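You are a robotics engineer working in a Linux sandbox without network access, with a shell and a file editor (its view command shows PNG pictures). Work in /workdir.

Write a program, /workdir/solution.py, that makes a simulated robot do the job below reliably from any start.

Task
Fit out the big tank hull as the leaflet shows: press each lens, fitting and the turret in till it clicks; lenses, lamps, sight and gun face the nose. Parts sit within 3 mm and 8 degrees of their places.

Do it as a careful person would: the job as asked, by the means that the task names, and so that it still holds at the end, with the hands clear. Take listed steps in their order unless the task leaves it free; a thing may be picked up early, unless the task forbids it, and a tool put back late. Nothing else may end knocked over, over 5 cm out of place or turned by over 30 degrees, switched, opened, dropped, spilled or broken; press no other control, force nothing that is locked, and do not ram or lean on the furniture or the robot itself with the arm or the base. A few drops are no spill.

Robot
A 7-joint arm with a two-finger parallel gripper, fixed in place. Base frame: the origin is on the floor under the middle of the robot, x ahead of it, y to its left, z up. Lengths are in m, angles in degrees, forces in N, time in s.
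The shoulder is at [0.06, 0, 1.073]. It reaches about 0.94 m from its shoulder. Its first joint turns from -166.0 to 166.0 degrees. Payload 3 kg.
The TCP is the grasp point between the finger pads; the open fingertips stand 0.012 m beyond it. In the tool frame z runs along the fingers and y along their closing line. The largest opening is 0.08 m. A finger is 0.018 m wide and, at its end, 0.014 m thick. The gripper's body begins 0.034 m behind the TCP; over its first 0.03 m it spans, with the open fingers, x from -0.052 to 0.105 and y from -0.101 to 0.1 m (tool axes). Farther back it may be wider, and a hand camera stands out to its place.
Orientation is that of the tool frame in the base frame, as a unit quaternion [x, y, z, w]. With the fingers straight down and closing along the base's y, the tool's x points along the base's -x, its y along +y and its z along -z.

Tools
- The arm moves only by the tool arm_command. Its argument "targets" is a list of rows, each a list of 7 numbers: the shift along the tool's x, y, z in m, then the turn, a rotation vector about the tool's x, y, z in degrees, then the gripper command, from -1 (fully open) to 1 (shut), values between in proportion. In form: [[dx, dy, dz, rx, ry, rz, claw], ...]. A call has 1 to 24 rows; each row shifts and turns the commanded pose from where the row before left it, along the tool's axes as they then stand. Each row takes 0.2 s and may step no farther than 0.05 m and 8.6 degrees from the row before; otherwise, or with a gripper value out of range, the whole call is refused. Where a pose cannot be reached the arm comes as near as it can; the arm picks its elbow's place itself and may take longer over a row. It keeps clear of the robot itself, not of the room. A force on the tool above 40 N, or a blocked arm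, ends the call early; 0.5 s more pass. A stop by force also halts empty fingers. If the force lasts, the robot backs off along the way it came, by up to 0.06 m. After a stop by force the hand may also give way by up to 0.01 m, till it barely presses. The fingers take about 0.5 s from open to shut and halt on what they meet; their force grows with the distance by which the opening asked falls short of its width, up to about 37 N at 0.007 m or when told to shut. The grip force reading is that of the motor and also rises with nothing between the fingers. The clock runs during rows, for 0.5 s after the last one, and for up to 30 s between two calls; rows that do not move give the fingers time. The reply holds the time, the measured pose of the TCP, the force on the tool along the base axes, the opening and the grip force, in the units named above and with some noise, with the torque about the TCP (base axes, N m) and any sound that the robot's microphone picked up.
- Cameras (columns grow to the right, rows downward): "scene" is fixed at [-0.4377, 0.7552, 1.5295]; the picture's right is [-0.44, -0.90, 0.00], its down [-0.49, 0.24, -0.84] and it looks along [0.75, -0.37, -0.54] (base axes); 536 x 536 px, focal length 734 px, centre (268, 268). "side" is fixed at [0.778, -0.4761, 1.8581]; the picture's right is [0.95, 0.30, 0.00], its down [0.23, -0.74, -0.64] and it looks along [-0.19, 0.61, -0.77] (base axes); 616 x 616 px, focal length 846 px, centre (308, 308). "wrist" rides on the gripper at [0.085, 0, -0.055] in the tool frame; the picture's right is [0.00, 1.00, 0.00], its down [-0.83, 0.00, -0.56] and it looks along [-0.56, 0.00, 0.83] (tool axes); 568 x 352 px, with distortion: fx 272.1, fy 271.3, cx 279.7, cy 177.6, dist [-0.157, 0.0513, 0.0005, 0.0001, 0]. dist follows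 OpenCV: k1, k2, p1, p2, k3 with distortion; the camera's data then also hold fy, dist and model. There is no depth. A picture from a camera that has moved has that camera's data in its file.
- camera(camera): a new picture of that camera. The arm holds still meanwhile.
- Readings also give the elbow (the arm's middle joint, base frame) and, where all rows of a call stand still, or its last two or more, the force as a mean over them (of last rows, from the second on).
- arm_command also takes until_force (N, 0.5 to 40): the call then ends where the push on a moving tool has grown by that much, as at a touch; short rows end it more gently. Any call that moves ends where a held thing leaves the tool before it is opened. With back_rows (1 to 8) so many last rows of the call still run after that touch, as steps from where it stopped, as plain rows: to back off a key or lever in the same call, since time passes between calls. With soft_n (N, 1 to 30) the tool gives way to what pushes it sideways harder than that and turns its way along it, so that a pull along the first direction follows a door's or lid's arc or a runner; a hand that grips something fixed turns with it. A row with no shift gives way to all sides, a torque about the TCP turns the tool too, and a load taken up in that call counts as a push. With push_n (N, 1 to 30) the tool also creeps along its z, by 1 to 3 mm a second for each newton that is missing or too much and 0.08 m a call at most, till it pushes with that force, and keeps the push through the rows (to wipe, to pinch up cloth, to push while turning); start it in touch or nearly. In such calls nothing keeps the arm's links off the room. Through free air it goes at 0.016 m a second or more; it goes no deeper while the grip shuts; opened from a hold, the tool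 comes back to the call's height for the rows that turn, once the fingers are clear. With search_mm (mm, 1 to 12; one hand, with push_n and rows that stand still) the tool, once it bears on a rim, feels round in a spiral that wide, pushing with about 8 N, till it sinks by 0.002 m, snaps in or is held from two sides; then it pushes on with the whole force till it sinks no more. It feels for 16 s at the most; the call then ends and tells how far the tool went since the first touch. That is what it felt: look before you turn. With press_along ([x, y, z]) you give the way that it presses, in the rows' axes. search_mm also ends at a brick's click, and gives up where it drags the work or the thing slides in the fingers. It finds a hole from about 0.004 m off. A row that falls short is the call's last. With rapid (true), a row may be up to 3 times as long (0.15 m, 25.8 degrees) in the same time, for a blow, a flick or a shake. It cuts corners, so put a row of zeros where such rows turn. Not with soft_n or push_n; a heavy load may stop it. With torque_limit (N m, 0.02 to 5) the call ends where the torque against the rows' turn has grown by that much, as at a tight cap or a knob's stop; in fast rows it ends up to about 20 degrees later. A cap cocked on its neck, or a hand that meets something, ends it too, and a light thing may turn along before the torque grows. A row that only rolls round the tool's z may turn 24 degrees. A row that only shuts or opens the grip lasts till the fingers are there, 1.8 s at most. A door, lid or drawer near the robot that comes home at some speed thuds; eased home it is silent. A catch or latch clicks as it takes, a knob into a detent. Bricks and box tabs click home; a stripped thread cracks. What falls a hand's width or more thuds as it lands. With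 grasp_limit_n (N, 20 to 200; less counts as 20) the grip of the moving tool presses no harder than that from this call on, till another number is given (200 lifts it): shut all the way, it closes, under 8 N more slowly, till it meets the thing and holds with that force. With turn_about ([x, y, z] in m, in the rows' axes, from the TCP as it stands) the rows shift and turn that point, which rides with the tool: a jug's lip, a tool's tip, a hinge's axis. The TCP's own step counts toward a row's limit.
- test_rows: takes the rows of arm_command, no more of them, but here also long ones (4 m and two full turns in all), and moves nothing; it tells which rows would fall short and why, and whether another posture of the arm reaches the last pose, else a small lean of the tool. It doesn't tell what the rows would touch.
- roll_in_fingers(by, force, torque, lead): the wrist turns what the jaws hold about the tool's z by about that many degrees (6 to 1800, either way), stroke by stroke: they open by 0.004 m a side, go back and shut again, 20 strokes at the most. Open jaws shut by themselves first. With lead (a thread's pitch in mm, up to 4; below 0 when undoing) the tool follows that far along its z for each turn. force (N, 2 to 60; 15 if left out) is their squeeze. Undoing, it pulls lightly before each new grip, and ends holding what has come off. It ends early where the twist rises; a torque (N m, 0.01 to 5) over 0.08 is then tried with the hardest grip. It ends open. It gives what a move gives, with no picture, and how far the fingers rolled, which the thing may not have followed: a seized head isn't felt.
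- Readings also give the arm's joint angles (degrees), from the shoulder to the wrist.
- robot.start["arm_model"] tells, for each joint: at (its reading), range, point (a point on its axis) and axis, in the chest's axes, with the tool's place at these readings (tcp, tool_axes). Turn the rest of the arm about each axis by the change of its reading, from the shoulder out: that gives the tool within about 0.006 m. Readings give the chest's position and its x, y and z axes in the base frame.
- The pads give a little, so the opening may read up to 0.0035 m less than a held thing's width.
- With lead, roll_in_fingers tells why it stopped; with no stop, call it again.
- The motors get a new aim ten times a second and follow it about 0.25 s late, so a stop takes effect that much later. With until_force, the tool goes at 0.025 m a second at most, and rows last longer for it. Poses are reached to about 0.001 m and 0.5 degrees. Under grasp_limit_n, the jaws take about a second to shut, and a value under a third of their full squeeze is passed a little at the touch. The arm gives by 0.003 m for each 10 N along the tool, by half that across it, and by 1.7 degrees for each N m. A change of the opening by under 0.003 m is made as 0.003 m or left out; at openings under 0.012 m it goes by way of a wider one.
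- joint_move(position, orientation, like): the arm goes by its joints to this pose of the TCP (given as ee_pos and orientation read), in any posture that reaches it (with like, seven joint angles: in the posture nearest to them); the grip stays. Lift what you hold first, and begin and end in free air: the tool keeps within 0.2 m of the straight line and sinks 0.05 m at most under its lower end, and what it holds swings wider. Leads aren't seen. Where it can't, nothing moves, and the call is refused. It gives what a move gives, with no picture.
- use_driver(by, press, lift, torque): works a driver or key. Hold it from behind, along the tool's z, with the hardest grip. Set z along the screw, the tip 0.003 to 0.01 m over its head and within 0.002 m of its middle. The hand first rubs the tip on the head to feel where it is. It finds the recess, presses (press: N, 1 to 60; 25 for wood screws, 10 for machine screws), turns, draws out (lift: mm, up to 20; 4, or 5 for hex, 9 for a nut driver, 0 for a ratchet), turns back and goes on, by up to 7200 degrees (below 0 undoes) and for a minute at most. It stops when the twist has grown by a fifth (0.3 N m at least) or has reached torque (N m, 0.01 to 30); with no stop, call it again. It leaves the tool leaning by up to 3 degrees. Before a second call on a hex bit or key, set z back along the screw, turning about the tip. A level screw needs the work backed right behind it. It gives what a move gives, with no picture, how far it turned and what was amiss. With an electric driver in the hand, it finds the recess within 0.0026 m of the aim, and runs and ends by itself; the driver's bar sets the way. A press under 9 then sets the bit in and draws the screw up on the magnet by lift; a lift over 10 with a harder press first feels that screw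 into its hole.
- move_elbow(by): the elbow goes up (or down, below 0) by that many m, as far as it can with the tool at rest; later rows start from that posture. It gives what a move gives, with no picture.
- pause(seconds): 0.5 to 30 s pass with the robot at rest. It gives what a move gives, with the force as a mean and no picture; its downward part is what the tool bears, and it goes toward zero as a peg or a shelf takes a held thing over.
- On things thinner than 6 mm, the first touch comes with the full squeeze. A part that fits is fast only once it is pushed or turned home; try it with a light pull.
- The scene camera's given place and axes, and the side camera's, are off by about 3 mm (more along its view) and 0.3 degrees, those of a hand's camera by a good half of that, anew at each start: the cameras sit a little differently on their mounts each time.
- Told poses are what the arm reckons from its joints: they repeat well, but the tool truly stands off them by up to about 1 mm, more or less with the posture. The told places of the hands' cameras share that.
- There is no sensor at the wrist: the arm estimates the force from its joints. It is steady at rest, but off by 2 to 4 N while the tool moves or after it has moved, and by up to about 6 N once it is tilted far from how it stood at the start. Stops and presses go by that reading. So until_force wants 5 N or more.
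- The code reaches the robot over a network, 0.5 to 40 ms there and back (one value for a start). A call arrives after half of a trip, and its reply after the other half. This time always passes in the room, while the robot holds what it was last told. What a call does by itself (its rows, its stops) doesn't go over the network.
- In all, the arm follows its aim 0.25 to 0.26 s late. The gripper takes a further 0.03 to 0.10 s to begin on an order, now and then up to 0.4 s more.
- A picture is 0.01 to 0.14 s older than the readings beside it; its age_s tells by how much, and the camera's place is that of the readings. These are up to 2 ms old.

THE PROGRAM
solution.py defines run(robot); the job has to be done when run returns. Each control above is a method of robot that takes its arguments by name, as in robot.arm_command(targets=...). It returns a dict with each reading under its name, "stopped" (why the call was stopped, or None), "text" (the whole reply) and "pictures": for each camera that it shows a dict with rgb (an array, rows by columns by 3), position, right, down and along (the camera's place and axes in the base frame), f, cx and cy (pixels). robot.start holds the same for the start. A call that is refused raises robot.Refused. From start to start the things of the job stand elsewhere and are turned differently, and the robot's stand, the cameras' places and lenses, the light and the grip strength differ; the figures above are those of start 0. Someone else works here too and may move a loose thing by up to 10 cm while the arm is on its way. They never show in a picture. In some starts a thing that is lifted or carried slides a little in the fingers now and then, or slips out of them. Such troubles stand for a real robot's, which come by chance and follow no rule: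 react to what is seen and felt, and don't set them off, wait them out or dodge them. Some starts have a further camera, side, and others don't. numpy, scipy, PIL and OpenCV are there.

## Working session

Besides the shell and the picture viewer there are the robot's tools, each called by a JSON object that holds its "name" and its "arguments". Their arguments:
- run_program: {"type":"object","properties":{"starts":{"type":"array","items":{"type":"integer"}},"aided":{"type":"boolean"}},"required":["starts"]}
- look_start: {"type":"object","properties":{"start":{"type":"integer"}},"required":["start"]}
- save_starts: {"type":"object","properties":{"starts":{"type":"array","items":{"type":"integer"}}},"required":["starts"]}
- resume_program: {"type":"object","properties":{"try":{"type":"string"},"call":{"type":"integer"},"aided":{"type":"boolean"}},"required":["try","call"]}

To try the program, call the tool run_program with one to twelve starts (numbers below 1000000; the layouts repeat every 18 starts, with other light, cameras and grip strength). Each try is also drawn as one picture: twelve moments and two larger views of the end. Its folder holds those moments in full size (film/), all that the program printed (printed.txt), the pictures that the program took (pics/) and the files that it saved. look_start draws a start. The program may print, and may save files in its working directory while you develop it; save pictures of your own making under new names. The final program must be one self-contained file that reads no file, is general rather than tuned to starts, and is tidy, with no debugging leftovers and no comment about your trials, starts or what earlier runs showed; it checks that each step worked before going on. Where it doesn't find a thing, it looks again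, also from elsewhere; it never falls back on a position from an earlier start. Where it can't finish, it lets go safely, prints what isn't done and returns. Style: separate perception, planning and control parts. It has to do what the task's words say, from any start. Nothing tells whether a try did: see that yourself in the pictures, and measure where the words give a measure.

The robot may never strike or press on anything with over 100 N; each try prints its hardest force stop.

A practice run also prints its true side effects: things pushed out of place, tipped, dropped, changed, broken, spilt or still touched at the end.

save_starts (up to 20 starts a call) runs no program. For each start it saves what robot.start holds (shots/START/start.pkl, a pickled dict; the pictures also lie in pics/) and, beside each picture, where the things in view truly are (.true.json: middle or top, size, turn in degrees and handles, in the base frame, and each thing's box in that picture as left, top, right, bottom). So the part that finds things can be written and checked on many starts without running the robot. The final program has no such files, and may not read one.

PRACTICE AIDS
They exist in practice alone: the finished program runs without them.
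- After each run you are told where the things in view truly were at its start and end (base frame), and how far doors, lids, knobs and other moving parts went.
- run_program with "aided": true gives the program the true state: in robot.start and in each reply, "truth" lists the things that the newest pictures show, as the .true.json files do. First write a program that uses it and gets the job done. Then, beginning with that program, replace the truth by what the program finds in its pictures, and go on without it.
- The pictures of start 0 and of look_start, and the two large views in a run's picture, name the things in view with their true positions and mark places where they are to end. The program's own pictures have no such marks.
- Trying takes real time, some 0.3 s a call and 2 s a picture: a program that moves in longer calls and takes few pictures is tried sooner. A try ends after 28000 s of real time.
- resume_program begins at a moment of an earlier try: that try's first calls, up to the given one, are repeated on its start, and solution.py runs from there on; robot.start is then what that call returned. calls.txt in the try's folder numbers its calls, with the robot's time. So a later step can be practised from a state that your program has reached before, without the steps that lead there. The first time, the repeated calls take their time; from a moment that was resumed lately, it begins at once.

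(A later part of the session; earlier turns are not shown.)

```bash
cd /workdir && cat src/40_find.py
```

```text
# ======================================================================== perception: finding things

USUAL_MAT_HEIGHT = 0.7415       # a first guess; the fit of the hull tells the true height
TRAY_FLOOR = 3.7 * MM           # over the mat
TRAY_RIM = 11 * MM
SHARP_RANGE = 0.34              # small parts are told apart up to this distance from the hand camera
GOOD_MERIT = 0.4


@dataclass(eq=False)
class Thing:
    kind: Kind
    pose: np.ndarray
    merit: float = 1.0
    failed_holds: list = field(default_factory=list)

    @property
    def place(self):
        return self.pose[:3, 3]

    @property
    def middle(self):
        return apply(self.pose, self.kind.centre)

    def boxes(self, margin=0.0):
        return [(self.pose, solid.min(axis=0) - margin, solid.max(axis=0) + margin) for solid in self.kind.solids]

    def covers(self, point, margin=5 * MM):
        return gap(point[None], self.boxes()) < margin


def gap(points, boxes, enough=np.inf):
    """The least distance from the points to the boxes (pose, low, high), below zero inside one; exact up to enough."""
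    least, lowest, highest = np.inf, points.min(axis=0), points.max(axis=0)
    for pose, low, high in boxes:
        middle, half = pose[:3, :3] @ (low + high) / 2 + pose[:3, 3], (high - low) / 2
        if np.max(np.maximum(lowest - middle, middle - highest) - np.abs(pose[:3, :3]) @ half) <= enough:
            beyond = np.abs((points - middle) @ pose[:3, :3]) - half
            distances = np.linalg.norm(np.maximum(beyond, 0), axis=1) + np.minimum(beyond.max(axis=1), 0)
            least = min(least, distances.min())
    return least


def level_grid(centre, half, step, height):
    ticks = np.arange(-half, half + step / 2, step)
    x, y = np.meshgrid(ticks + centre[0], ticks + centre[1])
    return np.stack([x, y, np.full_like(x, height)], axis=-1)


def find_work_area(pictures, reach):
    """The middle of the green mat with its blue trays, or None."""
    grid = level_grid(reach.shoulder, 1.1, 0.01, USUAL_MAT_HEIGHT)
    best_area, best = 60, None
    for paint in map(Paint, pictures):
        mat, tray = paint.at("mat", grid) > 0.5, paint.at("tray", grid) > 0.5
        count, labels = cv2.connectedComponents(cv2.dilate((mat | tray).astype(np.uint8), np.ones((5, 5))))
        for label in range(1, count):
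            region = labels == label
            area, middle = min((mat & region).sum(), (tray & region).sum()), grid[region].mean(axis=0)
            if area > best_area and 0.3 < reach.radius(middle) < 0.95:
                best_area, best = area, middle
    return best


class Rectangle:
    """The smallest level rectangle round some points."""

    def __init__(self, points, level):
        middle, size, angle = cv2.minAreaRect(np.float32(points[:, :2] / MM))
        self.place = np.array([*np.multiply(middle, MM), level])
        self.pose, self.half = make_pose(self.place, turn(Z, angle)), np.multiply(size, MM / 2)

    def beyond(self, points):
        """How far the points lie outside, below zero inside."""
        return (np.abs(apply(inverse(self.pose), points)[..., :2]) - self.half).max(axis=-1)

    def walls(self, thickness, height):
        x, y = self.half
        spans = [((-x, -y), (thickness - x, y)), ((x - thickness, -y), (x, y)),
                 ((-x, -y), (x, thickness - y)), ((-x, y - thickness), (x, y))]
        return [(self.pose, np.array([*low, 0.0]), np.array([*high, height])) for low, high in spans]


class Floor:
    """The mat and the trays round the hull. The leaflet stands behind the mat's far edge."""

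    STEP = 2.5 * MM

    def __init__(self, paints, hull, bearing):
        self.level = float(hull.place[2])
        grid = level_grid(hull.place, 0.52, self.STEP, self.level)
        mat, tray = self._map(paints, "mat", grid, 0.0), self._map(paints, "tray", grid + TRAY_RIM * Z, 0.35)
        _, regions = cv2.connectedComponents(cv2.dilate(mat | tray, np.ones((12, 12))))
        near_hull = np.linalg.norm(grid - hull.place, axis=-1) < 0.2
        work = regions == np.bincount(regions[near_hull & (mat > 0)], minlength=1).argmax()
        on_mat = np.concatenate([grid[work & (mat > 0)], apply(hull.pose, HULL.corners * [1, 1, 0])])
        self.mat = Rectangle(on_mat, self.level)
        self.outward = max((turn(Z, angle) @ self.mat.pose[:3, 0] for angle in (0, 90, 180, 270)),
                           key=lambda way: way @ turn(Z, bearing) @ X)
        self.back = float(np.percentile(on_mat @ self.outward, 99.8))
        count, labels, stats, _ = cv2.connectedComponentsWithStats(tray * work)
        self.trays = [Rectangle(grid[labels == label], self.level) for label in range(1, count)
                      if stats[label, cv2.CC_STAT_AREA] * self.STEP ** 2 > 0.012]

    @staticmethod
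    def _map(paints, material, grid, share):
        """Where the material shows in more than this share of the pictures that cover the place."""
        votes = sum((paint.at(material, grid) > 0.5) - share * paint.picture.shows(grid) for paint in paints)
        return cv2.morphologyEx((votes > 0).astype(np.uint8), cv2.MORPH_OPEN, np.ones((5, 5)))

    def rims(self):
        return [box for tray in self.trays for box in tray.walls(5 * MM, TRAY_RIM)]

    def flat_height(self, points, margin=0.02):
        """How far the floor under the points is over the mat, if it is one flat stretch; else None."""
        for tray in self.trays:
            beyond = tray.beyond(points)
            if beyond.min() < margin:
                return TRAY_FLOOR if beyond.max() < -margin else None
        return 0.0 if self.mat.beyond(points).max() < -margin else None

    def past_back(self, points):
        """How far the points reach into the room behind the mat, where the leaflet leans back."""
        return float(np.max(points @ self.outward - self.back - 0.33 * (points[:, 2] - self.level)))


def blobs(paint, kind, height):
    """Pixels in the middle of patches of the kind's materials that have a fitting size."""
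    picture = paint.picture
    mask = cv2.morphologyEx((paint.of(kind.own) > 0.5).astype(np.uint8), cv2.MORPH_CLOSE, np.ones((3, 3)))
    _, _, stats, middles = cv2.connectedComponentsWithStats(mask)
    for area, middle in zip(stats[1:, cv2.CC_STAT_AREA], middles[1:]):
        if area >= 8 and picture.rays(middle)[2] < -0.3:
            point = picture.on_level(middle, height + kind.centre[2])
            scale = picture.focal[0] / np.linalg.norm(point - picture.eye)
            if 0.08 < area / (scale ** 2 * np.prod(np.sort(kind.size)[1:])) < 3.0:
                yield middle


def search_outline(paint, kind, pixel, height, rests):
    """A few unlike poses, best first, that lay the kind's outline on the patch at this pixel."""
    tried = []
    for rest in rests:
        point = paint.picture.on_level(pixel, height + apply(rest, kind.centre)[2])
        patch = Patch(paint, kind, point)
        for yaw in range(0, 360 // len(kind.turns) if is_upright(rest) else 360, 10):
            pose = make_pose(rotation=turn(Z, yaw)) @ rest
            tried.append(patch.best_shift(shifted(pose, point - apply(pose, kind.centre))))
    tried.sort(key=lambda entry: -entry[0])
    poses = []
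    for score, pose in tried:
        if score > max(0.4, 0.8 * tried[0][0]) and all(kind.angle(pose, other) > 25 for other in poses):
            poses.append(pose)
    return poses[:4]


def polish_outline(paint, kind, pose):
    pivot = make_pose(apply(pose, kind.centre))
    patch = Patch(paint, kind, pivot[:3, 3])
    return max((patch.best_shift(pivot @ make_pose(rotation=turn(Z, angle)) @ inverse(pivot) @ pose)
                for angle in (-6, -3, 0, 3, 6)), key=lambda entry: entry[0])[1]


def settle(paint, kind, guess, shift, twist):
    """The part that rests near guess, fitted by its edges and judged by its edges and colours."""
    if len(kind.turns) > 2 and is_upright(guess):
        twist = 0.0
    fit = fit_edges([paint.picture], kind.edges, guess, [shift, shift, 0.2 * MM, 0, 0, twist])
    return Thing(kind, fit.pose, fit.support * overlap(paint, kind, fit.pose) * min(1.0, fit.pieces / 12))


def floor_height(paint, kind, pixel, level):
    """The height of the tray or mat that surrounds the patch at this pixel, or None."""
    around = paint.picture.on_level(pixel, level + kind.centre[2])
    around = around + np.pad(circle(0.6 * np.linalg.norm(kind.size) + 3 * MM), ((0, 0), (0, 1)))
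    tray, mat = paint.at("tray", around).mean(), paint.at("mat", around).mean()
    if tray + mat < 0.3:
        return None
    return level + (TRAY_FLOOR if tray > 0.6 * mat else 0.0)


def in_plain_view(picture, part, others):
    """Whether the picture shows the whole of the part, near enough and not behind the other things."""
    corners = apply(part.pose, part.kind.solids[0])
    hidden = ~picture.shows(corners)
    for pose, low, high in (box for other in others for box in other.boxes(-MM)):
        hidden |= sight_crosses_box(apply(inverse(pose), picture.eye), apply(inverse(pose), corners), low, high)
    return hidden.mean() < 0.15 and np.linalg.norm(part.middle - picture.eye) < SHARP_RANGE + part.kind.radius


def find_parts(paint, kinds, level, tank):
    """The loose parts that the picture shows on the trays and the mat; tank lists the hull and what is on it."""
    picture, found = paint.picture, []
    for kind in kinds:
        for pixel in blobs(paint, kind, level):
            height = floor_height(paint, kind, pixel, level)
            rough = Thing(kind, make_pose(picture.on_level(pixel, level + kind.centre[2]) - kind.centre))
            if height is None or not in_plain_view(picture, rough, tank):
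                continue
            for pose in search_outline(paint, kind, pixel, height, [np.eye(4)]):
                part = settle(paint, kind, polish_outline(paint, kind, pose), 1.5 * kind.grain, 4.0)
                if kind.mark and kind.mark_facing(part.pose, picture.eye) < 0.15:
                    part.merit *= 0.7
                found.append(part)
    return found


def recognise(paint, part):
    """Correct the part's pose and merit from a picture that shows its last place."""
    guesses = [part.pose] + ([part.pose @ make_pose(rotation=turn(Z, 180))] if part.kind.mark else [])
    best = max((settle(paint, part.kind, guess, 2 * MM, 4.0) for guess in guesses), key=lambda thing: thing.merit)
    part.pose, part.merit = best.pose, best.merit


def slid_in_fingers(paint, kind, held):
    """The part's new pose in the tool frame if it shows to have slid from the pose held, else None."""
    picture, tool = paint.picture, paint.picture.tool
    firm, slid = (fit_edges([picture], kind.edges, tool @ held, [shift, 0.15 * MM, shift, 0.2, pitch, 0.2], tool[:3, :3])
                  for shift, pitch in ((0.4 * MM, 0.7), (3 * MM, 7.0)))
    scan = EdgeScan(picture, kind.edges, firm.pose, 1.0)
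    moved = np.sqrt(np.mean(scan.motion(apply(slid.pose @ inverse(firm.pose), scan.points)) ** 2))
    merits = [fit.support * overlap(paint, kind, fit.pose) for fit in (firm, slid)]
    log("  inhand", *[x for f in (firm, slid) for x in (f.support, f.pieces, (inverse(tool) @ f.pose - held)[:3, 3] * 1e3,
                      turn_vector((inverse(tool) @ f.pose)[:3, :3] @ held[:3, :3].T))], moved, *merits)
    return inverse(tool) @ slid.pose if moved > 1.8 and merits[1] > merits[0] + 0.15 else None


def fit_tank(picture, guess, fitted, shift, twist, hiding=()):
    """Fit the hull, with the parts that are on it (fitted, in its frame), near guess."""
    edges = Edges().join(HULL.edges, np.eye(4))
    for part in fitted:
        edges.join(part.kind.edges, part.pose)
    blocks = [box for part in fitted for box in Thing(part.kind, guess @ part.pose).boxes(-MM)]
    blocks += [box for thing in hiding for box in thing.boxes(MM)]
    upright = make_pose(guess[:3, 3], turn(Z, heading(guess[:3, 0])))
    return fit_edges([picture], edges, upright, [shift, shift, 0.5 * shift, 0.1, 0.1, twist], blocks=blocks)


def find_hull(paint, level, fitted, hiding=()):
    found = []
    for pixel in blobs(paint, HULL, level):
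        if floor_height(paint, HULL, pixel, level) is None:
            continue
        for pose in search_outline(paint, HULL, pixel, level, [np.eye(4)])[:1]:
            for reverse in (0, 180):
                guess = pose @ make_pose(rotation=turn(Z, reverse))
                guess = polish_outline(paint, HULL, polish_outline(paint, HULL, guess))
                fit = fit_tank(paint.picture, guess, fitted, 4 * MM, 2.0, hiding)
                if fit.pieces > 150 and fit.support > 0.58:
                    found.append(Thing(HULL, fit.pose, fit.support))
    return max(found, key=lambda hull: hull.merit, default=None)


class Bench:
    """What is known of the work: the hull, its slots, the floor and the loose parts."""

    def __init__(self):
        self.hull, self.floor, self.loose = None, None, []
        self.slots = leaflet_slots()
        self.level, self.level_readings = USUAL_MAT_HEIGHT, []
        self.lost = {}      # for kinds of which a part has slipped out of the hand, where that was

    def note_level(self, height):
        """Take one more reading of the mat's height into account."""
        self.level_readings.append(height)
        change = float(np.median(self.level_readings)) - self.level
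        self.level += change
        for part in self.loose:
            part.pose = shifted(part.pose, change * Z)

    def seat(self, slot):
        return (self.seat(slot.carrier) if slot.carrier else self.hull.pose) @ slot.seat

    def fitted(self):
        """The parts that are in, in the hull's frame."""
        return [Thing(slot.kind, (slot.carrier.seat if slot.carrier else np.eye(4)) @ slot.seat)
                for slot in self.slots if slot.filled]

    def tank(self):
        return [self.hull] + [Thing(part.kind, self.hull.pose @ part.pose) for part in self.fitted()]

    def obstacles(self, but=None):
        things = [thing for thing in self.tank()[1:] + self.loose if thing is not but]
        return ([(self.hull.pose, *box) for box in hull_boxes()] + self.floor.rims()
                + [box for thing in things for box in thing.boxes()])

    def top(self):
        return max(apply(thing.pose, thing.kind.corners)[:, 2].max() for thing in self.tank() + self.loose)

    def take_stock(self, paint, wanted=None):
        """Bring the list of loose parts up to date with a picture; the wanted part is checked in any case."""
        tank = self.tank()
        shown = [part for part in self.loose if part is wanted or in_plain_view(paint.picture, part, tank)]
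        unseen = [part for part in self.loose if part not in shown]
        for part in shown:
            recognise(paint, part)
        kinds = list(dict.fromkeys(slot.kind for slot in self.slots if not slot.filled))
        found = [part for part in find_parts(paint, kinds, self.level, tank) if part.merit > GOOD_MERIT]
        self.loose = []
        for part in sorted([part for part in shown if part.merit > 0.7 * GOOD_MERIT] + unseen + found,
                           key=lambda part: -part.merit - 4 * part.kind.radius - 0.1 * (part in shown)):
            if not any(other.covers(part.middle) or part.covers(other.middle) for other in self.loose):
                self.loose.append(part)
        for part in found:
            if part in self.loose and wanted and wanted not in self.loose and part.kind is wanted.kind and part.covers(wanted.middle):
                wanted.pose, wanted.merit = part.pose, part.merit
                self.loose[self.loose.index(part)] = wanted
        log("  stock", *["%s%s %.2f" % ("+" if p in found else "" if p in self.loose else "-", p.kind.name, p.merit) for p in dict.fromkeys(shown + unseen + self.loose) if p in shown or p in found or p not in self.loose])

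    def candidates(self, kind):
        """The surest loose parts of this kind, no more than there are free slots for."""
        parts = sorted((part for part in self.loose if part.kind is kind), key=lambda part: -part.merit)
        return parts[:len(self.free_slots(kind))]

    def free_slots(self, kind):
        return [slot for slot in self.slots if slot.kind is kind and not slot.filled]

    def follow_hull(self, picture, hiding=()):
        """Correct the hull's pose from a close picture; tells whether it was found near its last place."""
        for shift, twist in ((1.2 * MM, 0.6), (6 * MM, 3.0))[0 if self.level_readings else 1:]:
            fit = fit_tank(picture, self.hull.pose, self.fitted(), shift, twist, hiding)
            log("  hull", fit.support, fit.pieces, (fit.pose - self.hull.pose)[:3, 3] * 1e3, "z %.1f" % (fit.pose[2, 3] * 1e3))
            if fit.pieces >= 30 and fit.support > 0.6:
                self.hull = Thing(HULL, fit.pose, fit.support)
                self.note_level(fit.pose[2, 3])
                return True
        return False
```

```bash
cd /workdir && cat src/50_plan.py src/60_arm.py
```

```text
# ======================================================================== planning

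class Reach:
    """What the arm can reach with its elbow up, from the lengths of its links."""

    def __init__(self, start):
        model = start["arm_model"]
        points, tcp = np.array(model["point"]), np.array(model["tcp"])
        self.shoulder = points[0] + start["chest position"]
        self.upper_arm = np.linalg.norm(points[3] - points[0])
        self.forearm = np.linalg.norm(points[5] - points[3])
        self.hand = float((tcp - points[5]) @ model["axis"][6])
        self.offset = float(np.linalg.norm(np.cross(tcp - points[5], model["axis"][6])))
        self.roll_range = model["range"][6]

    def bearing(self, point):
        return heading(point - self.shoulder)

    def radius(self, point):
        return float(np.linalg.norm((point - self.shoulder)[:2]))

    def roll(self, tool):
        """The angle of the last joint at this tool pose."""
        middle = np.mean(self.roll_range)
        return wrap(self.bearing(tool[:3, 3]) - tool_yaw(tool) - middle) + middle

    def posture(self, tool):
        """How much of the arm's length is to spare, and the angle between forearm and fingers."""
        along = tool[:3, 2]
        wrist = tool[:3, 3] - self.hand * along - self.shoulder
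        wrist -= self.offset * unit(wrist - (wrist @ along) * along)
        span = np.linalg.norm(wrist)
        cosine = (self.forearm ** 2 + span ** 2 - self.upper_arm ** 2) / (2 * self.forearm * span)
        forearm = turn(unit(np.cross(Z, wrist)), np.degrees(np.arccos(np.clip(cosine, -1, 1)))) @ unit(wrist)
        outward = np.sign(np.cross(along, forearm) @ np.cross(wrist, Z))
        return self.upper_arm + self.forearm - span, outward * np.degrees(np.arccos(np.clip(forearm @ along, -1, 1)))


def tool_yaw(tool):
    """Where the hand camera would look, were the tool set upright by the shortest way."""
    x, y = tool[:3, 0], tool[:3, 1]
    return heading([y[1] - x[0], -y[0] - x[1]])


def sweep(reach, start, goal):
    """Poses between start and goal, on an arc round the shoulder, turning the way that the last joint allows."""
    swing = wrap(reach.bearing(goal[:3, 3]) - reach.bearing(start[:3, 3]))
    twist = swing + reach.roll(start) - reach.roll(goal)
    foot = make_pose(reach.shoulder)

    def swung(pose, about_shoulder, about_itself):
        place = apply(foot @ make_pose(rotation=turn(Z, about_shoulder)) @ inverse(foot), pose[:3, 3])
        return make_pose(place, turn(Z, about_itself) @ pose[:3, :3])

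    unswung = swung(goal, -swing, -twist)
    count = int(np.ceil(max(abs(twist) / 7.5, difference(start, goal)[0] / 0.04, 1)))
    return [swung(between(start, unswung, i / count), swing * i / count, twist * i / count) for i in range(1, count)]


def box_surface(x, y, z, step):
    """Points (m) on the faces of a box given in mm."""
    ticks = [np.linspace(a, b, max(2, int(abs(b - a) / step) + 2)) for a, b in (x, y, z)]
    points = np.stack(np.meshgrid(*ticks), axis=-1).reshape(-1, 3)
    return points[np.any((points == points.min(axis=0)) | (points == points.max(axis=0)), axis=1)] * MM


FINGERTIP = 12 * MM
FINGER = np.concatenate([box_surface((-9, 9), (0, 14), (-6, 12), 4), box_surface((-10, 10), (0, 20), (-14, -6), 7),
                         box_surface((-11, 11), (0, 27), (-34, -14), 7)])
HAND = np.concatenate([box_surface((-19, 19), (-100, 100), (-35, -34), 7), box_surface((-26, 26), (-101, 101), (-56, -55), 12),
                       box_surface((-32, 32), (-101, 101), (-100, -80), 30),
                       box_surface((-52, -28), (-20, 20), (-90, -45), 12), box_surface((72, 105), (-17, 17), (-90, -50), 12),
                       box_surface((80, 96), (-17, 17), (-46, -45), 8), box_surface((-50, 50), (-50, 50), (-300, -100), 100)])


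def finger_points(opening):
    one = FINGER + Y * opening / 2
    return np.concatenate([one, one * [1, -1, 1]])


def floor_under(pose):
    return make_pose(pose[:3, 3]), np.array([-0.1, -0.1, -0.02]), np.array([0.1, 0.1, 0.0])


@dataclass(eq=False)
class Transfer:
    """How a part is taken and where it is brought."""
    hold: Hold
    grasp: np.ndarray       # the tool's pose in the part's frame
    turn: np.ndarray        # which of its like poses the part takes at the goal
    taking: float           # the opening before the grasp
    leaving: float          # the opening after it
    cost: float


@dataclass(eq=False)
class Load:
    """A part in the fingers."""
    kind: Kind
    held: np.ndarray        # its pose in the tool frame
    width: float
    origin: np.ndarray      # the pose from which it was taken
    opening: float          # that of the fingers before they took it

    def corners(self):
        return apply(self.held, self.kind.corners)

    def tool_for(self, pose):
        return pose @ inverse(self.held)


class Planner:
    LEANS = (0, 7, 14, 20, 26, 31, -7, -14, -20, -26, -31)
    SIDE_LEANS = (0, 5, 10, 14, -5, -10, -14)

    def __init__(self, reach, bench):
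        self.reach, self.bench = reach, bench

    def past_back(self, tool):
        return self.bench.floor.past_back(apply(tool, HAND)) if self.bench.floor else -1.0

    def strain(self, tool):
        """A price for the pose: nearness to the arm's limits and to the leaflet. Infinite if out of reach."""
        spare, bend = self.reach.posture(tool)
        roll, (least, most) = self.reach.roll(tool), self.reach.roll_range
        roll_spare = min(roll - least, most - roll)
        if spare < 6 * MM or bend < 0 or roll_spare < 12:
            return np.inf
        return (0.8 * max(0.0, 25 - spare / MM) + 0.4 * max(0.0, 28 - bend) + 0.2 * max(0.0, 35 - roll_spare)
                + 0.5 * max(0.0, self.past_back(tool) / MM + 5))

    def pulled_in(self, tool, past_back=0.0):
        """The pose, brought toward the robot till it is in easy reach and clear of the leaflet."""
        inward = unit((self.reach.shoulder - tool[:3, 3]) * [1, 1, 0])
        for _ in range(60):
            if self.reach.posture(tool)[0] > 8 * MM and self.past_back(tool) <= past_back:
                break
            tool = shifted(tool, 5 * MM * inward)
        return tool

    def lifted(self, tool, load=None):
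        """The pose, raised till hand and load pass over everything on the bench."""
        points = np.concatenate([finger_points(0.06), HAND] + ([load.corners()] if load else []))
        top = self.bench.top() if self.bench.hull else USUAL_MAT_HEIGHT + 0.2
        return shifted(tool, Z * max(0.0, top + 0.012 - apply(tool, points)[:, 2].min()))

    def route(self, start, goal, load=None):
        """Poses that lead up, across and down to the goal."""
        up, over = self.lifted(start, load), self.lifted(goal, load)
        allowed = max(0.0, self.past_back(up), self.past_back(over))
        return [up] + [self.pulled_in(self.lifted(pose, load), allowed) for pose in sweep(self.reach, up, over)] + [over, goal]

    def view(self, target, height, swivel=0.0):
        """A tool pose from which the hand camera, this high over the mat, looks at the target."""
        floor = self.bench.floor
        yaw = swivel + (heading(floor.outward) if floor else self.reach.bearing(target))
        eye = np.array([*target[:2], self.bench.level]) + height * (Z - 0.42 * turn(Z, yaw) @ X)
        rotation = pointing_down(yaw)
        return self.pulled_in(make_pose(eye - rotation @ CAMERA_MOUNT[:3, 3], rotation), -0.01)

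    def search_views(self, near=None):
        """Targets, heights and swivels of views that cover the mat, those near this place first."""
        floor, hull = self.bench.floor, self.bench.hull
        near = hull.place if near is None else near
        across = np.cross(Z, floor.outward)
        spots = [hull.place + a * across + b * floor.outward for a in np.arange(-0.36, 0.37, 0.18) for b in (-0.12, 0.0, 0.12)]
        spots.sort(key=lambda spot: np.linalg.norm(spot - near))
        return [(near, 0.22, 0.0)] + [(spot, 0.19, swivel) for swivel in (0.0, -70.0, 70.0) for spot in spots]

    def grasps(self, hold):
        """Tool poses in the part's frame, each with its lean."""
        for flip, lean in itertools.product((0, 180), self.SIDE_LEANS if hold.rolls else self.LEANS):
            yaw = heading(hold.axis) + 90 + flip
            if hold.rolls:
                rotation = pointing_down(yaw) @ turn(X, lean)
                back = hold.tip + FINGERTIP - hold.aim[2]
            else:
                rotation = pointing_down(yaw, lean)
                back = (hold.tip - (FINGER @ rotation[2]).min() - hold.aim[2]) / -rotation[2, 2]
            yield make_pose(hold.aim - back * rotation[:, 2], rotation), abs(lean)

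    def free_opening(self, tool, width, plays, margin, obstacles, room=1.5 * MM):
        """The widest opening, with one of these plays a side, at which the fingers keep the margin; or None."""
        hand = apply(tool, HAND)
        hand = hand[hand[:, 2] < self.bench.level + 0.11]
        if len(hand) and (hand[:, 2].min() < self.bench.level + 0.014 or gap(hand, obstacles, room) < room):
            return None
        for opening in (min(width + 2 * play * MM, 0.08) for play in plays):
            fingers = apply(tool, np.concatenate([finger_points(width), finger_points(opening)]))
            if gap(fingers, obstacles, margin) >= margin:
                return opening
        return None

    def transfer(self, part, goal, pressing=True, start=None):
        """The cheapest way to bring the part, from where it is or from start, to the goal in one grasp; or None."""
        start = part.pose if start is None else start
        obstacles = self.bench.obstacles(but=part)
        turns = part.kind.turns if pressing else (0,)
        options = []
        for hold in (hold for hold in HOLDS[part.kind.name] if hold.presses or not pressing):
            for grasp, lean in self.grasps(hold):
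                taking = hold.price + 40 * part.failed_holds.count(hold) + 0.35 * lean + self.strain(start @ grasp)
                for turned in (make_pose(rotation=turn(Z, angle)) for angle in turns[::1 + len(turns) // 12]):
                    if np.isfinite(taking):
                        twist = abs(self.reach.roll(goal @ turned @ grasp)) + abs(self.reach.roll(start @ grasp))
                        options.append((taking + self.strain(goal @ turned @ grasp) + 0.02 * twist, hold, grasp, turned))
        loosely_in = shifted(goal, 1.5 * MM * Z)
        options = sorted((option for option in options if np.isfinite(option[0])), key=lambda option: option[0])
        for room, (cost, hold, grasp, turned) in itertools.product((4 * MM, 1.5 * MM), options):
            taking = self.free_opening(start @ grasp, hold.width, (8, 5, 3), 1.5 * MM, obstacles + [floor_under(start)], room)
            leaving = taking and self.free_opening(loosely_in @ turned @ grasp, hold.width, (4, 1.5), 0.2 * MM, obstacles, room)
            if leaving:
                return Transfer(hold, grasp, turned, taking, leaving, cost)
        return None

    def thumb(self, slot):
        """The tool's pose with the shut fingertips on top of the part in this slot, or None."""
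        seat, solid = self.bench.seat(slot), slot.kind.solids[0]
        top = apply(seat, solid[solid[:, 2] > solid[:, 2].max() - 0.1 * MM].mean(axis=0) * [0, 0.5, 1])
        obstacles = [box for box in self.bench.obstacles() if gap(top[None], [box]) > 2 * MM]
        options = []
        for yaw, lean in itertools.product(heading(seat[:3, 1]) + np.arange(0, 360, 90), (0, 8, 16)):
            rotation = pointing_down(yaw, lean)
            tool = make_pose(top - rotation @ [9 * MM * (lean > 0), 0.0, FINGERTIP], rotation)
            if self.free_opening(tool, 0.0, (0,), 0.5 * MM, obstacles) is not None:
                options.append((self.strain(tool) + lean + 0.02 * abs(self.reach.roll(tool)), tool))
        cost, tool = min(options, key=lambda option: option[0], default=(np.inf, None))
        return tool if np.isfinite(cost) else None

    def free_places(self, part, twist):
        """Poses of the part, turned by the twist, on free flat floor in easy reach, the nearest first."""
        obstacles = self.bench.obstacles(but=part)
        points = np.concatenate([box_surface(*zip(low / MM, high / MM), 8) for _, low, high in part.boxes()])
        body = part.kind.solids[0]

        def price(place):
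            radius = self.reach.radius(place)
            return np.linalg.norm(place - part.place) + 3 * max(0.0, radius - 0.77, 0.52 - radius)

        for place in sorted(level_grid(part.place, 0.24, 0.02, part.place[2]).reshape(-1, 3), key=price):
            pose = make_pose(place, turn(Z, twist) @ part.pose[:3, :3])
            height = self.bench.floor.flat_height(apply(pose, body[body[:, 2] < 5 * MM]))
            if height is not None:
                pose[2, 3] = self.bench.level + height
                if gap(apply(pose, body), obstacles) > 0.022 and gap(apply(pose, points), obstacles) > 6 * MM:
                    yield pose

    def staging(self, part, goal):
        """A place to set the part down, from which it can be brought to the goal, and the way there; or None."""
        plans = []
        for twist in (0, 45, -45):
            for pose in itertools.islice(self.free_places(part, twist), 0, 24, 2):
                second = self.transfer(part, goal, start=pose)
                first = second and self.transfer(part, pose, pressing=False)
                if first:
                    plans.append((first.cost + second.cost + 0.05 * abs(twist), pose, first))
                    break
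        return min(plans, key=lambda plan: plan[0])[1:] if plans else None


# ======================================================================== control

class Setback(Exception):
    """A step did not go as planned."""


class Arm:
    """The robot's arm, gripper, microphone and cameras."""

    ROW_SHIFT, ROW_TURN, ROWS = 0.045, 8.0, 24
    PRESS_STEP, PRESS_LIMIT = 1.6 * MM, 30.0
    YIELD = 0.1 * MM        # sideways step for each newton of side force while pressing

    def __init__(self, robot):
        self.robot = robot
        self.reach = Reach(robot.start)
        self.sounds = ""
        self._read(robot.start)
        self.want_opening(self.opening)
        self.mount = locate_hand_camera(robot.start["pictures"]["wrist"], self.opening)

    def _read(self, reply):
        self.tool = make_pose(reply["ee_pos"], Rotation.from_quat(reply["orientation"]).as_matrix())
        self.force = np.array(reply["contact_force"], float)
        self.opening = float(reply["opening"])
        self.stopped = reply.get("stopped")
        self.sounds += str(reply.get("heard") or "")
        self.joints = np.array(reply["joint angles"]); (self.stopped or reply.get("heard")) and log("  !", self.stopped, reply.get("heard"))

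    def _run(self, rows, **options):
        for first in range(0, len(rows), self.ROWS):
            targets = [[*map(float, row), self.claw] for row in rows[first:first + self.ROWS]]
            try:
                self._read(self.robot.arm_command(targets=targets, **options))
            except self.robot.Refused as refusal:
                raise Setback(f"a move was refused: {refusal}") from None
            if self.stopped:
                return False
        return True

    def last_click(self, before=False):
        """Whether the last of the sounds since the last asking was a snap, not a pop; without either, before."""
        snap, pop, self.sounds = self.sounds.rfind("snap"), self.sounds.rfind("pop"), ""
        return before if snap == pop else snap > pop

    def want_opening(self, opening):
        """The opening for the moves to come."""
        self.claw = float(np.clip(1.0 - opening / 0.04, -1.0, 1.0))

    def set_opening(self, opening):
        self.want_opening(opening)
        self._run([np.zeros(6)])

    def follow(self, poses, step=ROW_SHIFT, **options):
        """Go through the poses on straight lines; tells whether the arm got through without a stop."""
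        rows, last = [], self.tool
        for goal in poses:
            distance, angle = difference(last, goal)
            count = int(np.ceil(max(distance / step, angle / self.ROW_TURN) - 1e-6))
            points = [last] + [between(last, goal, (i + 1) / count) for i in range(count)]
            changes = [inverse(a) @ b for a, b in zip(points, points[1:])]
            rows += [[*change[:3, 3], *turn_vector(change[:3, :3])] for change in changes]
            last = goal
        return self._run(rows, **options)

    def move(self, *poses, step=ROW_SHIFT):
        if not self.follow(poses, step):
            raise Setback(f"a move was stopped: {self.stopped}")

    def settle_at(self, goal):
        """Take out what is left of the way to a goal that the tool is near."""
        if difference(self.tool, goal)[0] > 0.4 * MM:
            self.move(goal)

    def feel_toward(self, goal):
        """Go to the goal slowly and end at a touch; tells whether there was none."""
        return self.follow([goal], 4 * MM, until_force=7.0)

    def nudge(self, shift):
        return self._run([[*(shift @ self.tool[:3, :3]), 0.0, 0.0, 0.0]])

    def press(self, travel):
        """Push down step by step, giving way sideways, till a click or the limit; ease off; tells whether it clicked."""
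        start, rest = self.tool[:3, 3], self.force
        asked, load, clicked = np.zeros(3), np.zeros(3), False
        self.last_click()
        while not clicked and np.linalg.norm(load) < self.PRESS_LIMIT and start[2] - self.tool[2, 3] < travel:
            step = self.YIELD * load * [1, 1, 0] * (load[2] > 3.0) - self.PRESS_STEP * Z
            if not self.nudge(step):
                return self.last_click()
            asked, load, clicked = asked + step, self.force - rest, self.last_click()
            log("    p", asked * 1e3, (self.tool[:3, 3] - start) * 1e3, load, self.opening * 1e3)
        sprung = asked - (self.tool[:3, 3] - start)
        self.nudge(-sprung * max(0.0, 1.0 - 0.7 * MM / max(-sprung[2], 0.1 * MM)))
        log("    eased", (self.tool[:3, 3] - start) * 1e3, self.force - rest)
        return clicked

    def look(self):
        data = self.robot.camera(camera="wrist")["pictures"]["wrist"]
        return Picture(data, self.tool @ self.mount, self.tool, self.opening)

    def fixed_views(self):
        names = [name for name in self.robot.start["pictures"] if name != "wrist"]
        return [Picture(self.robot.camera(camera=name)["pictures"][name]) for name in names]
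```

```bash
cd /workdir && cat src/70_job.py devlog.py build.sh
```

```text
# ======================================================================== the job

def backed(tool, distance):
    return shifted(tool, -distance * tool[:3, 2])


class NotFound(Setback):
    """A thing did not show anywhere."""


class Job:
    WIDE_VIEW, CLOSE_VIEW = 0.31, 0.19      # heights of the hand camera over the mat
    HOVER = 0.05
    ATTEMPTS = 16                           # for each kind of part

    def __init__(self, robot):
        self.arm = Arm(robot)
        self.reach = self.arm.reach
        self.bench = Bench()
        self.plan = Planner(self.reach, self.bench)
        self.load = None

    # ---- looking

    def go(self, goal):
        self.arm.move(*self.plan.route(self.arm.tool, goal, self.load))

    def look_at(self, target, height, swivel=0.0):
        if not self.load:
            self.arm.want_opening(0.08)
        self.go(self.plan.view(target, height, swivel))
        return Paint(self.arm.look())

    def in_hand(self):
        return [Thing(self.load.kind, self.arm.tool @ self.load.held)] if self.load else []

    def seek_hull(self, likely):
        """Look for the hull at the likely place, then all round the robot; returns the picture that shows it."""
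        bench = self.bench
        bearing = 0.0 if likely is None else self.reach.bearing(likely)
        around = [self.reach.shoulder + turn(Z, bearing + angle) @ X * 0.68 for angle in (0, 20, -20, 45, -45, 70, -70, 95, -95)]
        for target in ([] if likely is None else [likely]) + around:
            paint = self.look_at(target, self.WIDE_VIEW)
            hull = find_hull(paint, bench.level, bench.fitted(), self.in_hand())
            log("seek hull", hull and hull.merit, hull and hull.place, hull and heading(hull.pose[:3, 0]))
            if hull:
                bench.hull = hull
                return paint
        raise NotFound("the hull was not found")

    def survey(self):
        """Find the hull, map the mat and list the parts on the trays."""
        bench = self.bench
        paints = [self.seek_hull(find_work_area(self.arm.fixed_views(), self.reach))]
        bearing = self.reach.bearing(bench.hull.place)
        across = bench.hull.pose[:3, 0]
        paints += [self.look_at(bench.hull.place + side * 0.22 * across, self.WIDE_VIEW) for side in (1, -1)]
        bench.floor = Floor(paints, bench.hull, bearing)
        for offset in (-0.04, 0.0, 0.04):
            bench.follow_hull(self.look_at(bench.hull.place + offset * bench.floor.outward, self.CLOSE_VIEW).picture)
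        log("floor", "%.1f" % (bench.level * 1e3), *[tray.place for tray in bench.floor.trays])
        for tray in sorted(bench.floor.trays, key=lambda tray: tray.place @ across):
            for offset in (-0.06, 0.06):
                paints.append(self.look_at(tray.place + offset * bench.floor.outward, self.CLOSE_VIEW))
                bench.take_stock(paints[-1])
        bench.floor = Floor(paints, bench.hull, bearing)

    def search(self, kind, near=None):
        """Look over the bench till one more loose part of this kind shows."""
        bench = self.bench
        known = sum(part.kind is kind for part in bench.loose)
        for target, height, swivel in self.plan.search_views(near):
            paint = self.look_at(target, height, swivel)
            dump("search", paint.picture, kind=kind.name)
            bench.take_stock(paint)
            if sum(part.kind is kind for part in bench.loose) > known:
                return
        raise NotFound(f"no loose {kind.name} was found")

    # ---- handling

    def take(self, part, transfer):
        """Check the part from close by, grip it and lift it."""
        arm, expected = self.arm, part.pose
        arm.want_opening(transfer.taking)
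        self.go(backed(part.pose @ transfer.grasp, self.HOVER))
        self.bench.take_stock(Paint(arm.look()), wanted=part)
        distance, angle = difference(expected, part.pose)
        log("  close look", part.merit, distance * 1e3, angle, part.place * 1e3, heading(part.pose[:3, 0]), arm.joints)
        if part not in self.bench.loose:
            if not any(other.kind is part.kind and np.linalg.norm(other.place - expected[:3, 3]) < 0.11 for other in self.bench.loose):
                self.search(part.kind, expected[:3, 3])
            raise Setback(f"the {part.kind.name} was not where it had been")
        tool, width = part.pose @ transfer.grasp, transfer.hold.width
        if angle > 15 or not self.plan.free_opening(tool, transfer.taking, (0,), 0.0, self.bench.obstacles(but=part), 0.0):
            raise Setback(f"the {part.kind.name} needs another grasp")
        arm.move(backed(tool, 0.025))
        if arm.feel_toward(backed(tool, 0.6 * MM)):
            arm.settle_at(tool)
        elif difference(arm.tool, tool)[0] > 3 * MM:
            part.failed_holds.append(transfer.hold)
            arm.move(backed(arm.tool, self.HOVER))
            raise Setback(f"the hand met something on its way to the {part.kind.name}")
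        arm.set_opening(0.0)
        log("  gripped", arm.opening * 1e3, (inverse(tool) @ arm.tool)[:3, 3] * 1e3, turn_vector((inverse(tool) @ arm.tool)[:3, :3]), arm.force)
        if not -3.5 * MM < arm.opening - width < 1.0 * MM:
            part.failed_holds.append(transfer.hold)
            self.let_go(transfer.taking)
            raise Setback(f"the grip on the {part.kind.name} was not right")
        miss = inverse(arm.tool) @ tool
        between_pads = make_pose(miss[:3, 3] * [1, 0, 1], turn(Y, turn_vector(miss[:3, :3])[1]))
        self.load = Load(part.kind, between_pads @ inverse(transfer.grasp), arm.opening, part.pose, transfer.taking)
        self.bench.loose.remove(part)
        dump("gripped", arm.look(), kind=part.kind.name, held=self.load.held)
        arm.move(shifted(arm.tool, 0.012 * Z), step=6 * MM)

    def let_go(self, opening):
        arm = self.arm
        arm.set_opening(opening)
        self.load = None
        clear = backed(arm.tool, 0.024)
        if not arm.follow([clear], 8 * MM):
            arm.move(clear, step=8 * MM)

    def still_holding(self):
        return self.arm.opening > 0.4 * self.load.width

    def check_load(self, picture):
        """See whether the part still sits in the fingers as it did."""
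        load = self.load
        dump("inhand", picture, kind=load.kind.name, held=load.held)
        if abs(self.arm.opening - load.width) > 2 * MM or slid_in_fingers(Paint(picture), load.kind, load.held) is not None:
            raise Setback(f"the {load.kind.name} has moved in the fingers")

    def set_down(self, pose, opening):
        """Lower the load till it touches down, and let go of it."""
        arm, load = self.arm, self.load
        self.go(shifted(load.tool_for(pose), 0.014 * Z))
        arm.follow([shifted(load.tool_for(pose), -0.003 * Z)], MM, until_force=5.0)
        log("  set down", (arm.tool - load.tool_for(pose))[:3, 3] * 1e3, arm.force)
        if not self.still_holding():
            raise Setback(f"the {load.kind.name} slipped out")
        self.bench.loose.append(Thing(load.kind, pose))
        self.let_go(opening)

    def line_up(self, slot, turned):
        """Bring the load over its slot by sight; returns the tool's pose with the part seated."""
        arm, bench, load = self.arm, self.bench, self.load
        for _ in range(4):
            expected = load.tool_for(bench.seat(slot) @ turned)
            self.go(self.plan.lifted(expected, load))
            picture = arm.look()
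            self.check_load(picture)
            if not bench.follow_hull(picture, self.in_hand()):
                self.seek_hull(bench.hull.place)
                continue
            seated = load.tool_for(bench.seat(slot) @ turned)
            distance, angle = difference(expected, seated)
            log("  lined up", distance * 1e3, angle, arm.joints)
            if distance < 6 * MM and angle < 4.0:
                return seated
        raise Setback(f"the {load.kind.name} could not be lined up")

    def press_in(self, slot, transfer):
        """Press the load into its slot till it clicks, and let go of it."""
        arm = self.arm
        for offset in (0.0, 2.2 * MM, -2.2 * MM):
            seated = self.line_up(slot, transfer.turn)
            mouth = shifted(seated, (slot.depth + 2 * MM) * Z + offset * np.cross(seated[:3, 1], Z))
            arm.move(shifted(mouth, 3 * MM * Z), step=0.01)
            arm.move(mouth)
            clicked = arm.press(slot.depth + 5 * MM)
            log("  pressed", clicked, (arm.tool - seated)[:3, 3] * 1e3)
            if not self.still_holding():
                raise Setback(f"the {slot.kind.name} slipped out")
            if clicked or arm.tool[2, 3] < seated[2, 3] + 0.6 * slot.depth:
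                slot.filled = True
                self.let_go(transfer.leaving)
                slot.fast = arm.last_click(clicked)
                return
        raise Setback(f"the {slot.kind.name} did not go in")

    def thumb_in(self, slot):
        """Press on a part that stands in its slot with the shut fingertips."""
        arm = self.arm
        self.go(self.plan.lifted(arm.tool))
        self.bench.follow_hull(arm.look())
        tool = self.plan.thumb(slot)
        if tool is None:
            slot.filled = False
            raise Setback(f"the {slot.kind.name} cannot be pressed from above")
        arm.set_opening(0.0)
        self.go(shifted(tool, 0.014 * Z))
        arm.move(shifted(tool, 0.008 * Z))
        clicked = arm.press(0.012)
        log("  THUMB", clicked, (arm.tool - tool)[:3, 3] * 1e3)
        slot.filled = slot.fast = clicked or abs(arm.tool[2, 3] - tool[2, 3]) < 2 * MM
        arm.move(shifted(arm.tool, 0.015 * Z))

    def fit_one(self, kind):
        """Bring the farthest loose part of this kind into the nearest free slot, or a step nearer to that."""
        bench = self.bench
        if not bench.candidates(kind):
            self.search(kind, bench.lost.get(kind))
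        part = max(bench.candidates(kind), key=lambda part: self.reach.radius(part.place))
        slot = min(bench.free_slots(kind), key=lambda slot: np.linalg.norm(bench.seat(slot)[:3, 3] - part.place))
        transfer = self.plan.transfer(part, bench.seat(slot))
        log(kind.name, part.place * 1e3, transfer and (round(transfer.cost), float(transfer.hold.width), round(difference(transfer.grasp, make_pose(rotation=pointing_down(tool_yaw(transfer.grasp))))[1])))
        if transfer:
            self.take(part, transfer)
            self.press_in(slot, transfer)
            return
        staging = self.plan.staging(part, bench.seat(slot))
        if not staging:
            bench.take_stock(self.look_at(part.place, self.CLOSE_VIEW), wanted=part)
            raise Setback(f"no grasp suits the {kind.name}")
        pose, transfer = staging
        log("  staging", pose[:3, 3] * 1e3, transfer.hold.width)
        self.take(part, transfer)
        self.set_down(pose, transfer.leaving)

    def empty_hand(self):
        """Put the load back where it was taken from, or note that it has slipped out."""
        load = self.load
        self.arm.set_opening(0.0)
        if self.still_holding():
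            self.set_down(load.origin, load.opening)
        else:
            self.bench.lost[load.kind] = self.in_hand()[0].middle
            self.load = None
            log("LOST at", self.bench.lost[load.kind] * 1e3)
            dump("lost", self.arm.look())

    def fit_all(self, kind):
        """Work on till all parts of this kind are fast in their slots, or the attempts are used up."""
        bench = self.bench
        for _ in range(self.ATTEMPTS):
            unsure = [slot for slot in bench.slots if slot.filled and not slot.fast]
            try:
                if self.load:
                    self.empty_hand()
                elif unsure:
                    self.thumb_in(unsure[0])
                elif bench.free_slots(kind):
                    self.fit_one(kind)
                else:
                    return
            except Setback as setback:
                print("Setback:", setback); log("SETBACK", setback)
                if isinstance(setback, NotFound):
                    return

    def run(self):
        bench = self.bench
        self.survey()
        for kind in dict.fromkeys(slot.kind for slot in bench.slots):
            if all(slot.carrier is None or slot.carrier.fast for slot in bench.free_slots(kind)):
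                self.fit_all(kind)
        self.look_at(bench.hull.place, self.CLOSE_VIEW + 0.03)
        print("missing:", [slot.kind.name for slot in bench.slots if not slot.fast])


def run(robot):
    Job(robot).run()


def log(*a):
    def f(x):
        if isinstance(x,(float,np.floating)): return '%.3g'%x
        if isinstance(x,np.ndarray): return '['+' '.join('%.1f'%v if abs(x).max()>1.5 else '%.3f'%v for v in x.ravel())+']'
        return str(x)
    with open('log.txt','a') as o: o.write(' '.join(map(f,a))+'\n')


def dump(tag,picture,**kw):
    import pickle
    with open('dump.pkl','ab') as o: pickle.dump((tag,picture.rgb.astype(np.uint8),{k:v for k,v in vars(picture).items() if k!='rgb'},kw),o)
#!/bin/bash
cd /workdir; cat src/*.py devlog.py > lib.py; cat lib.py "$@" > solution.py
```

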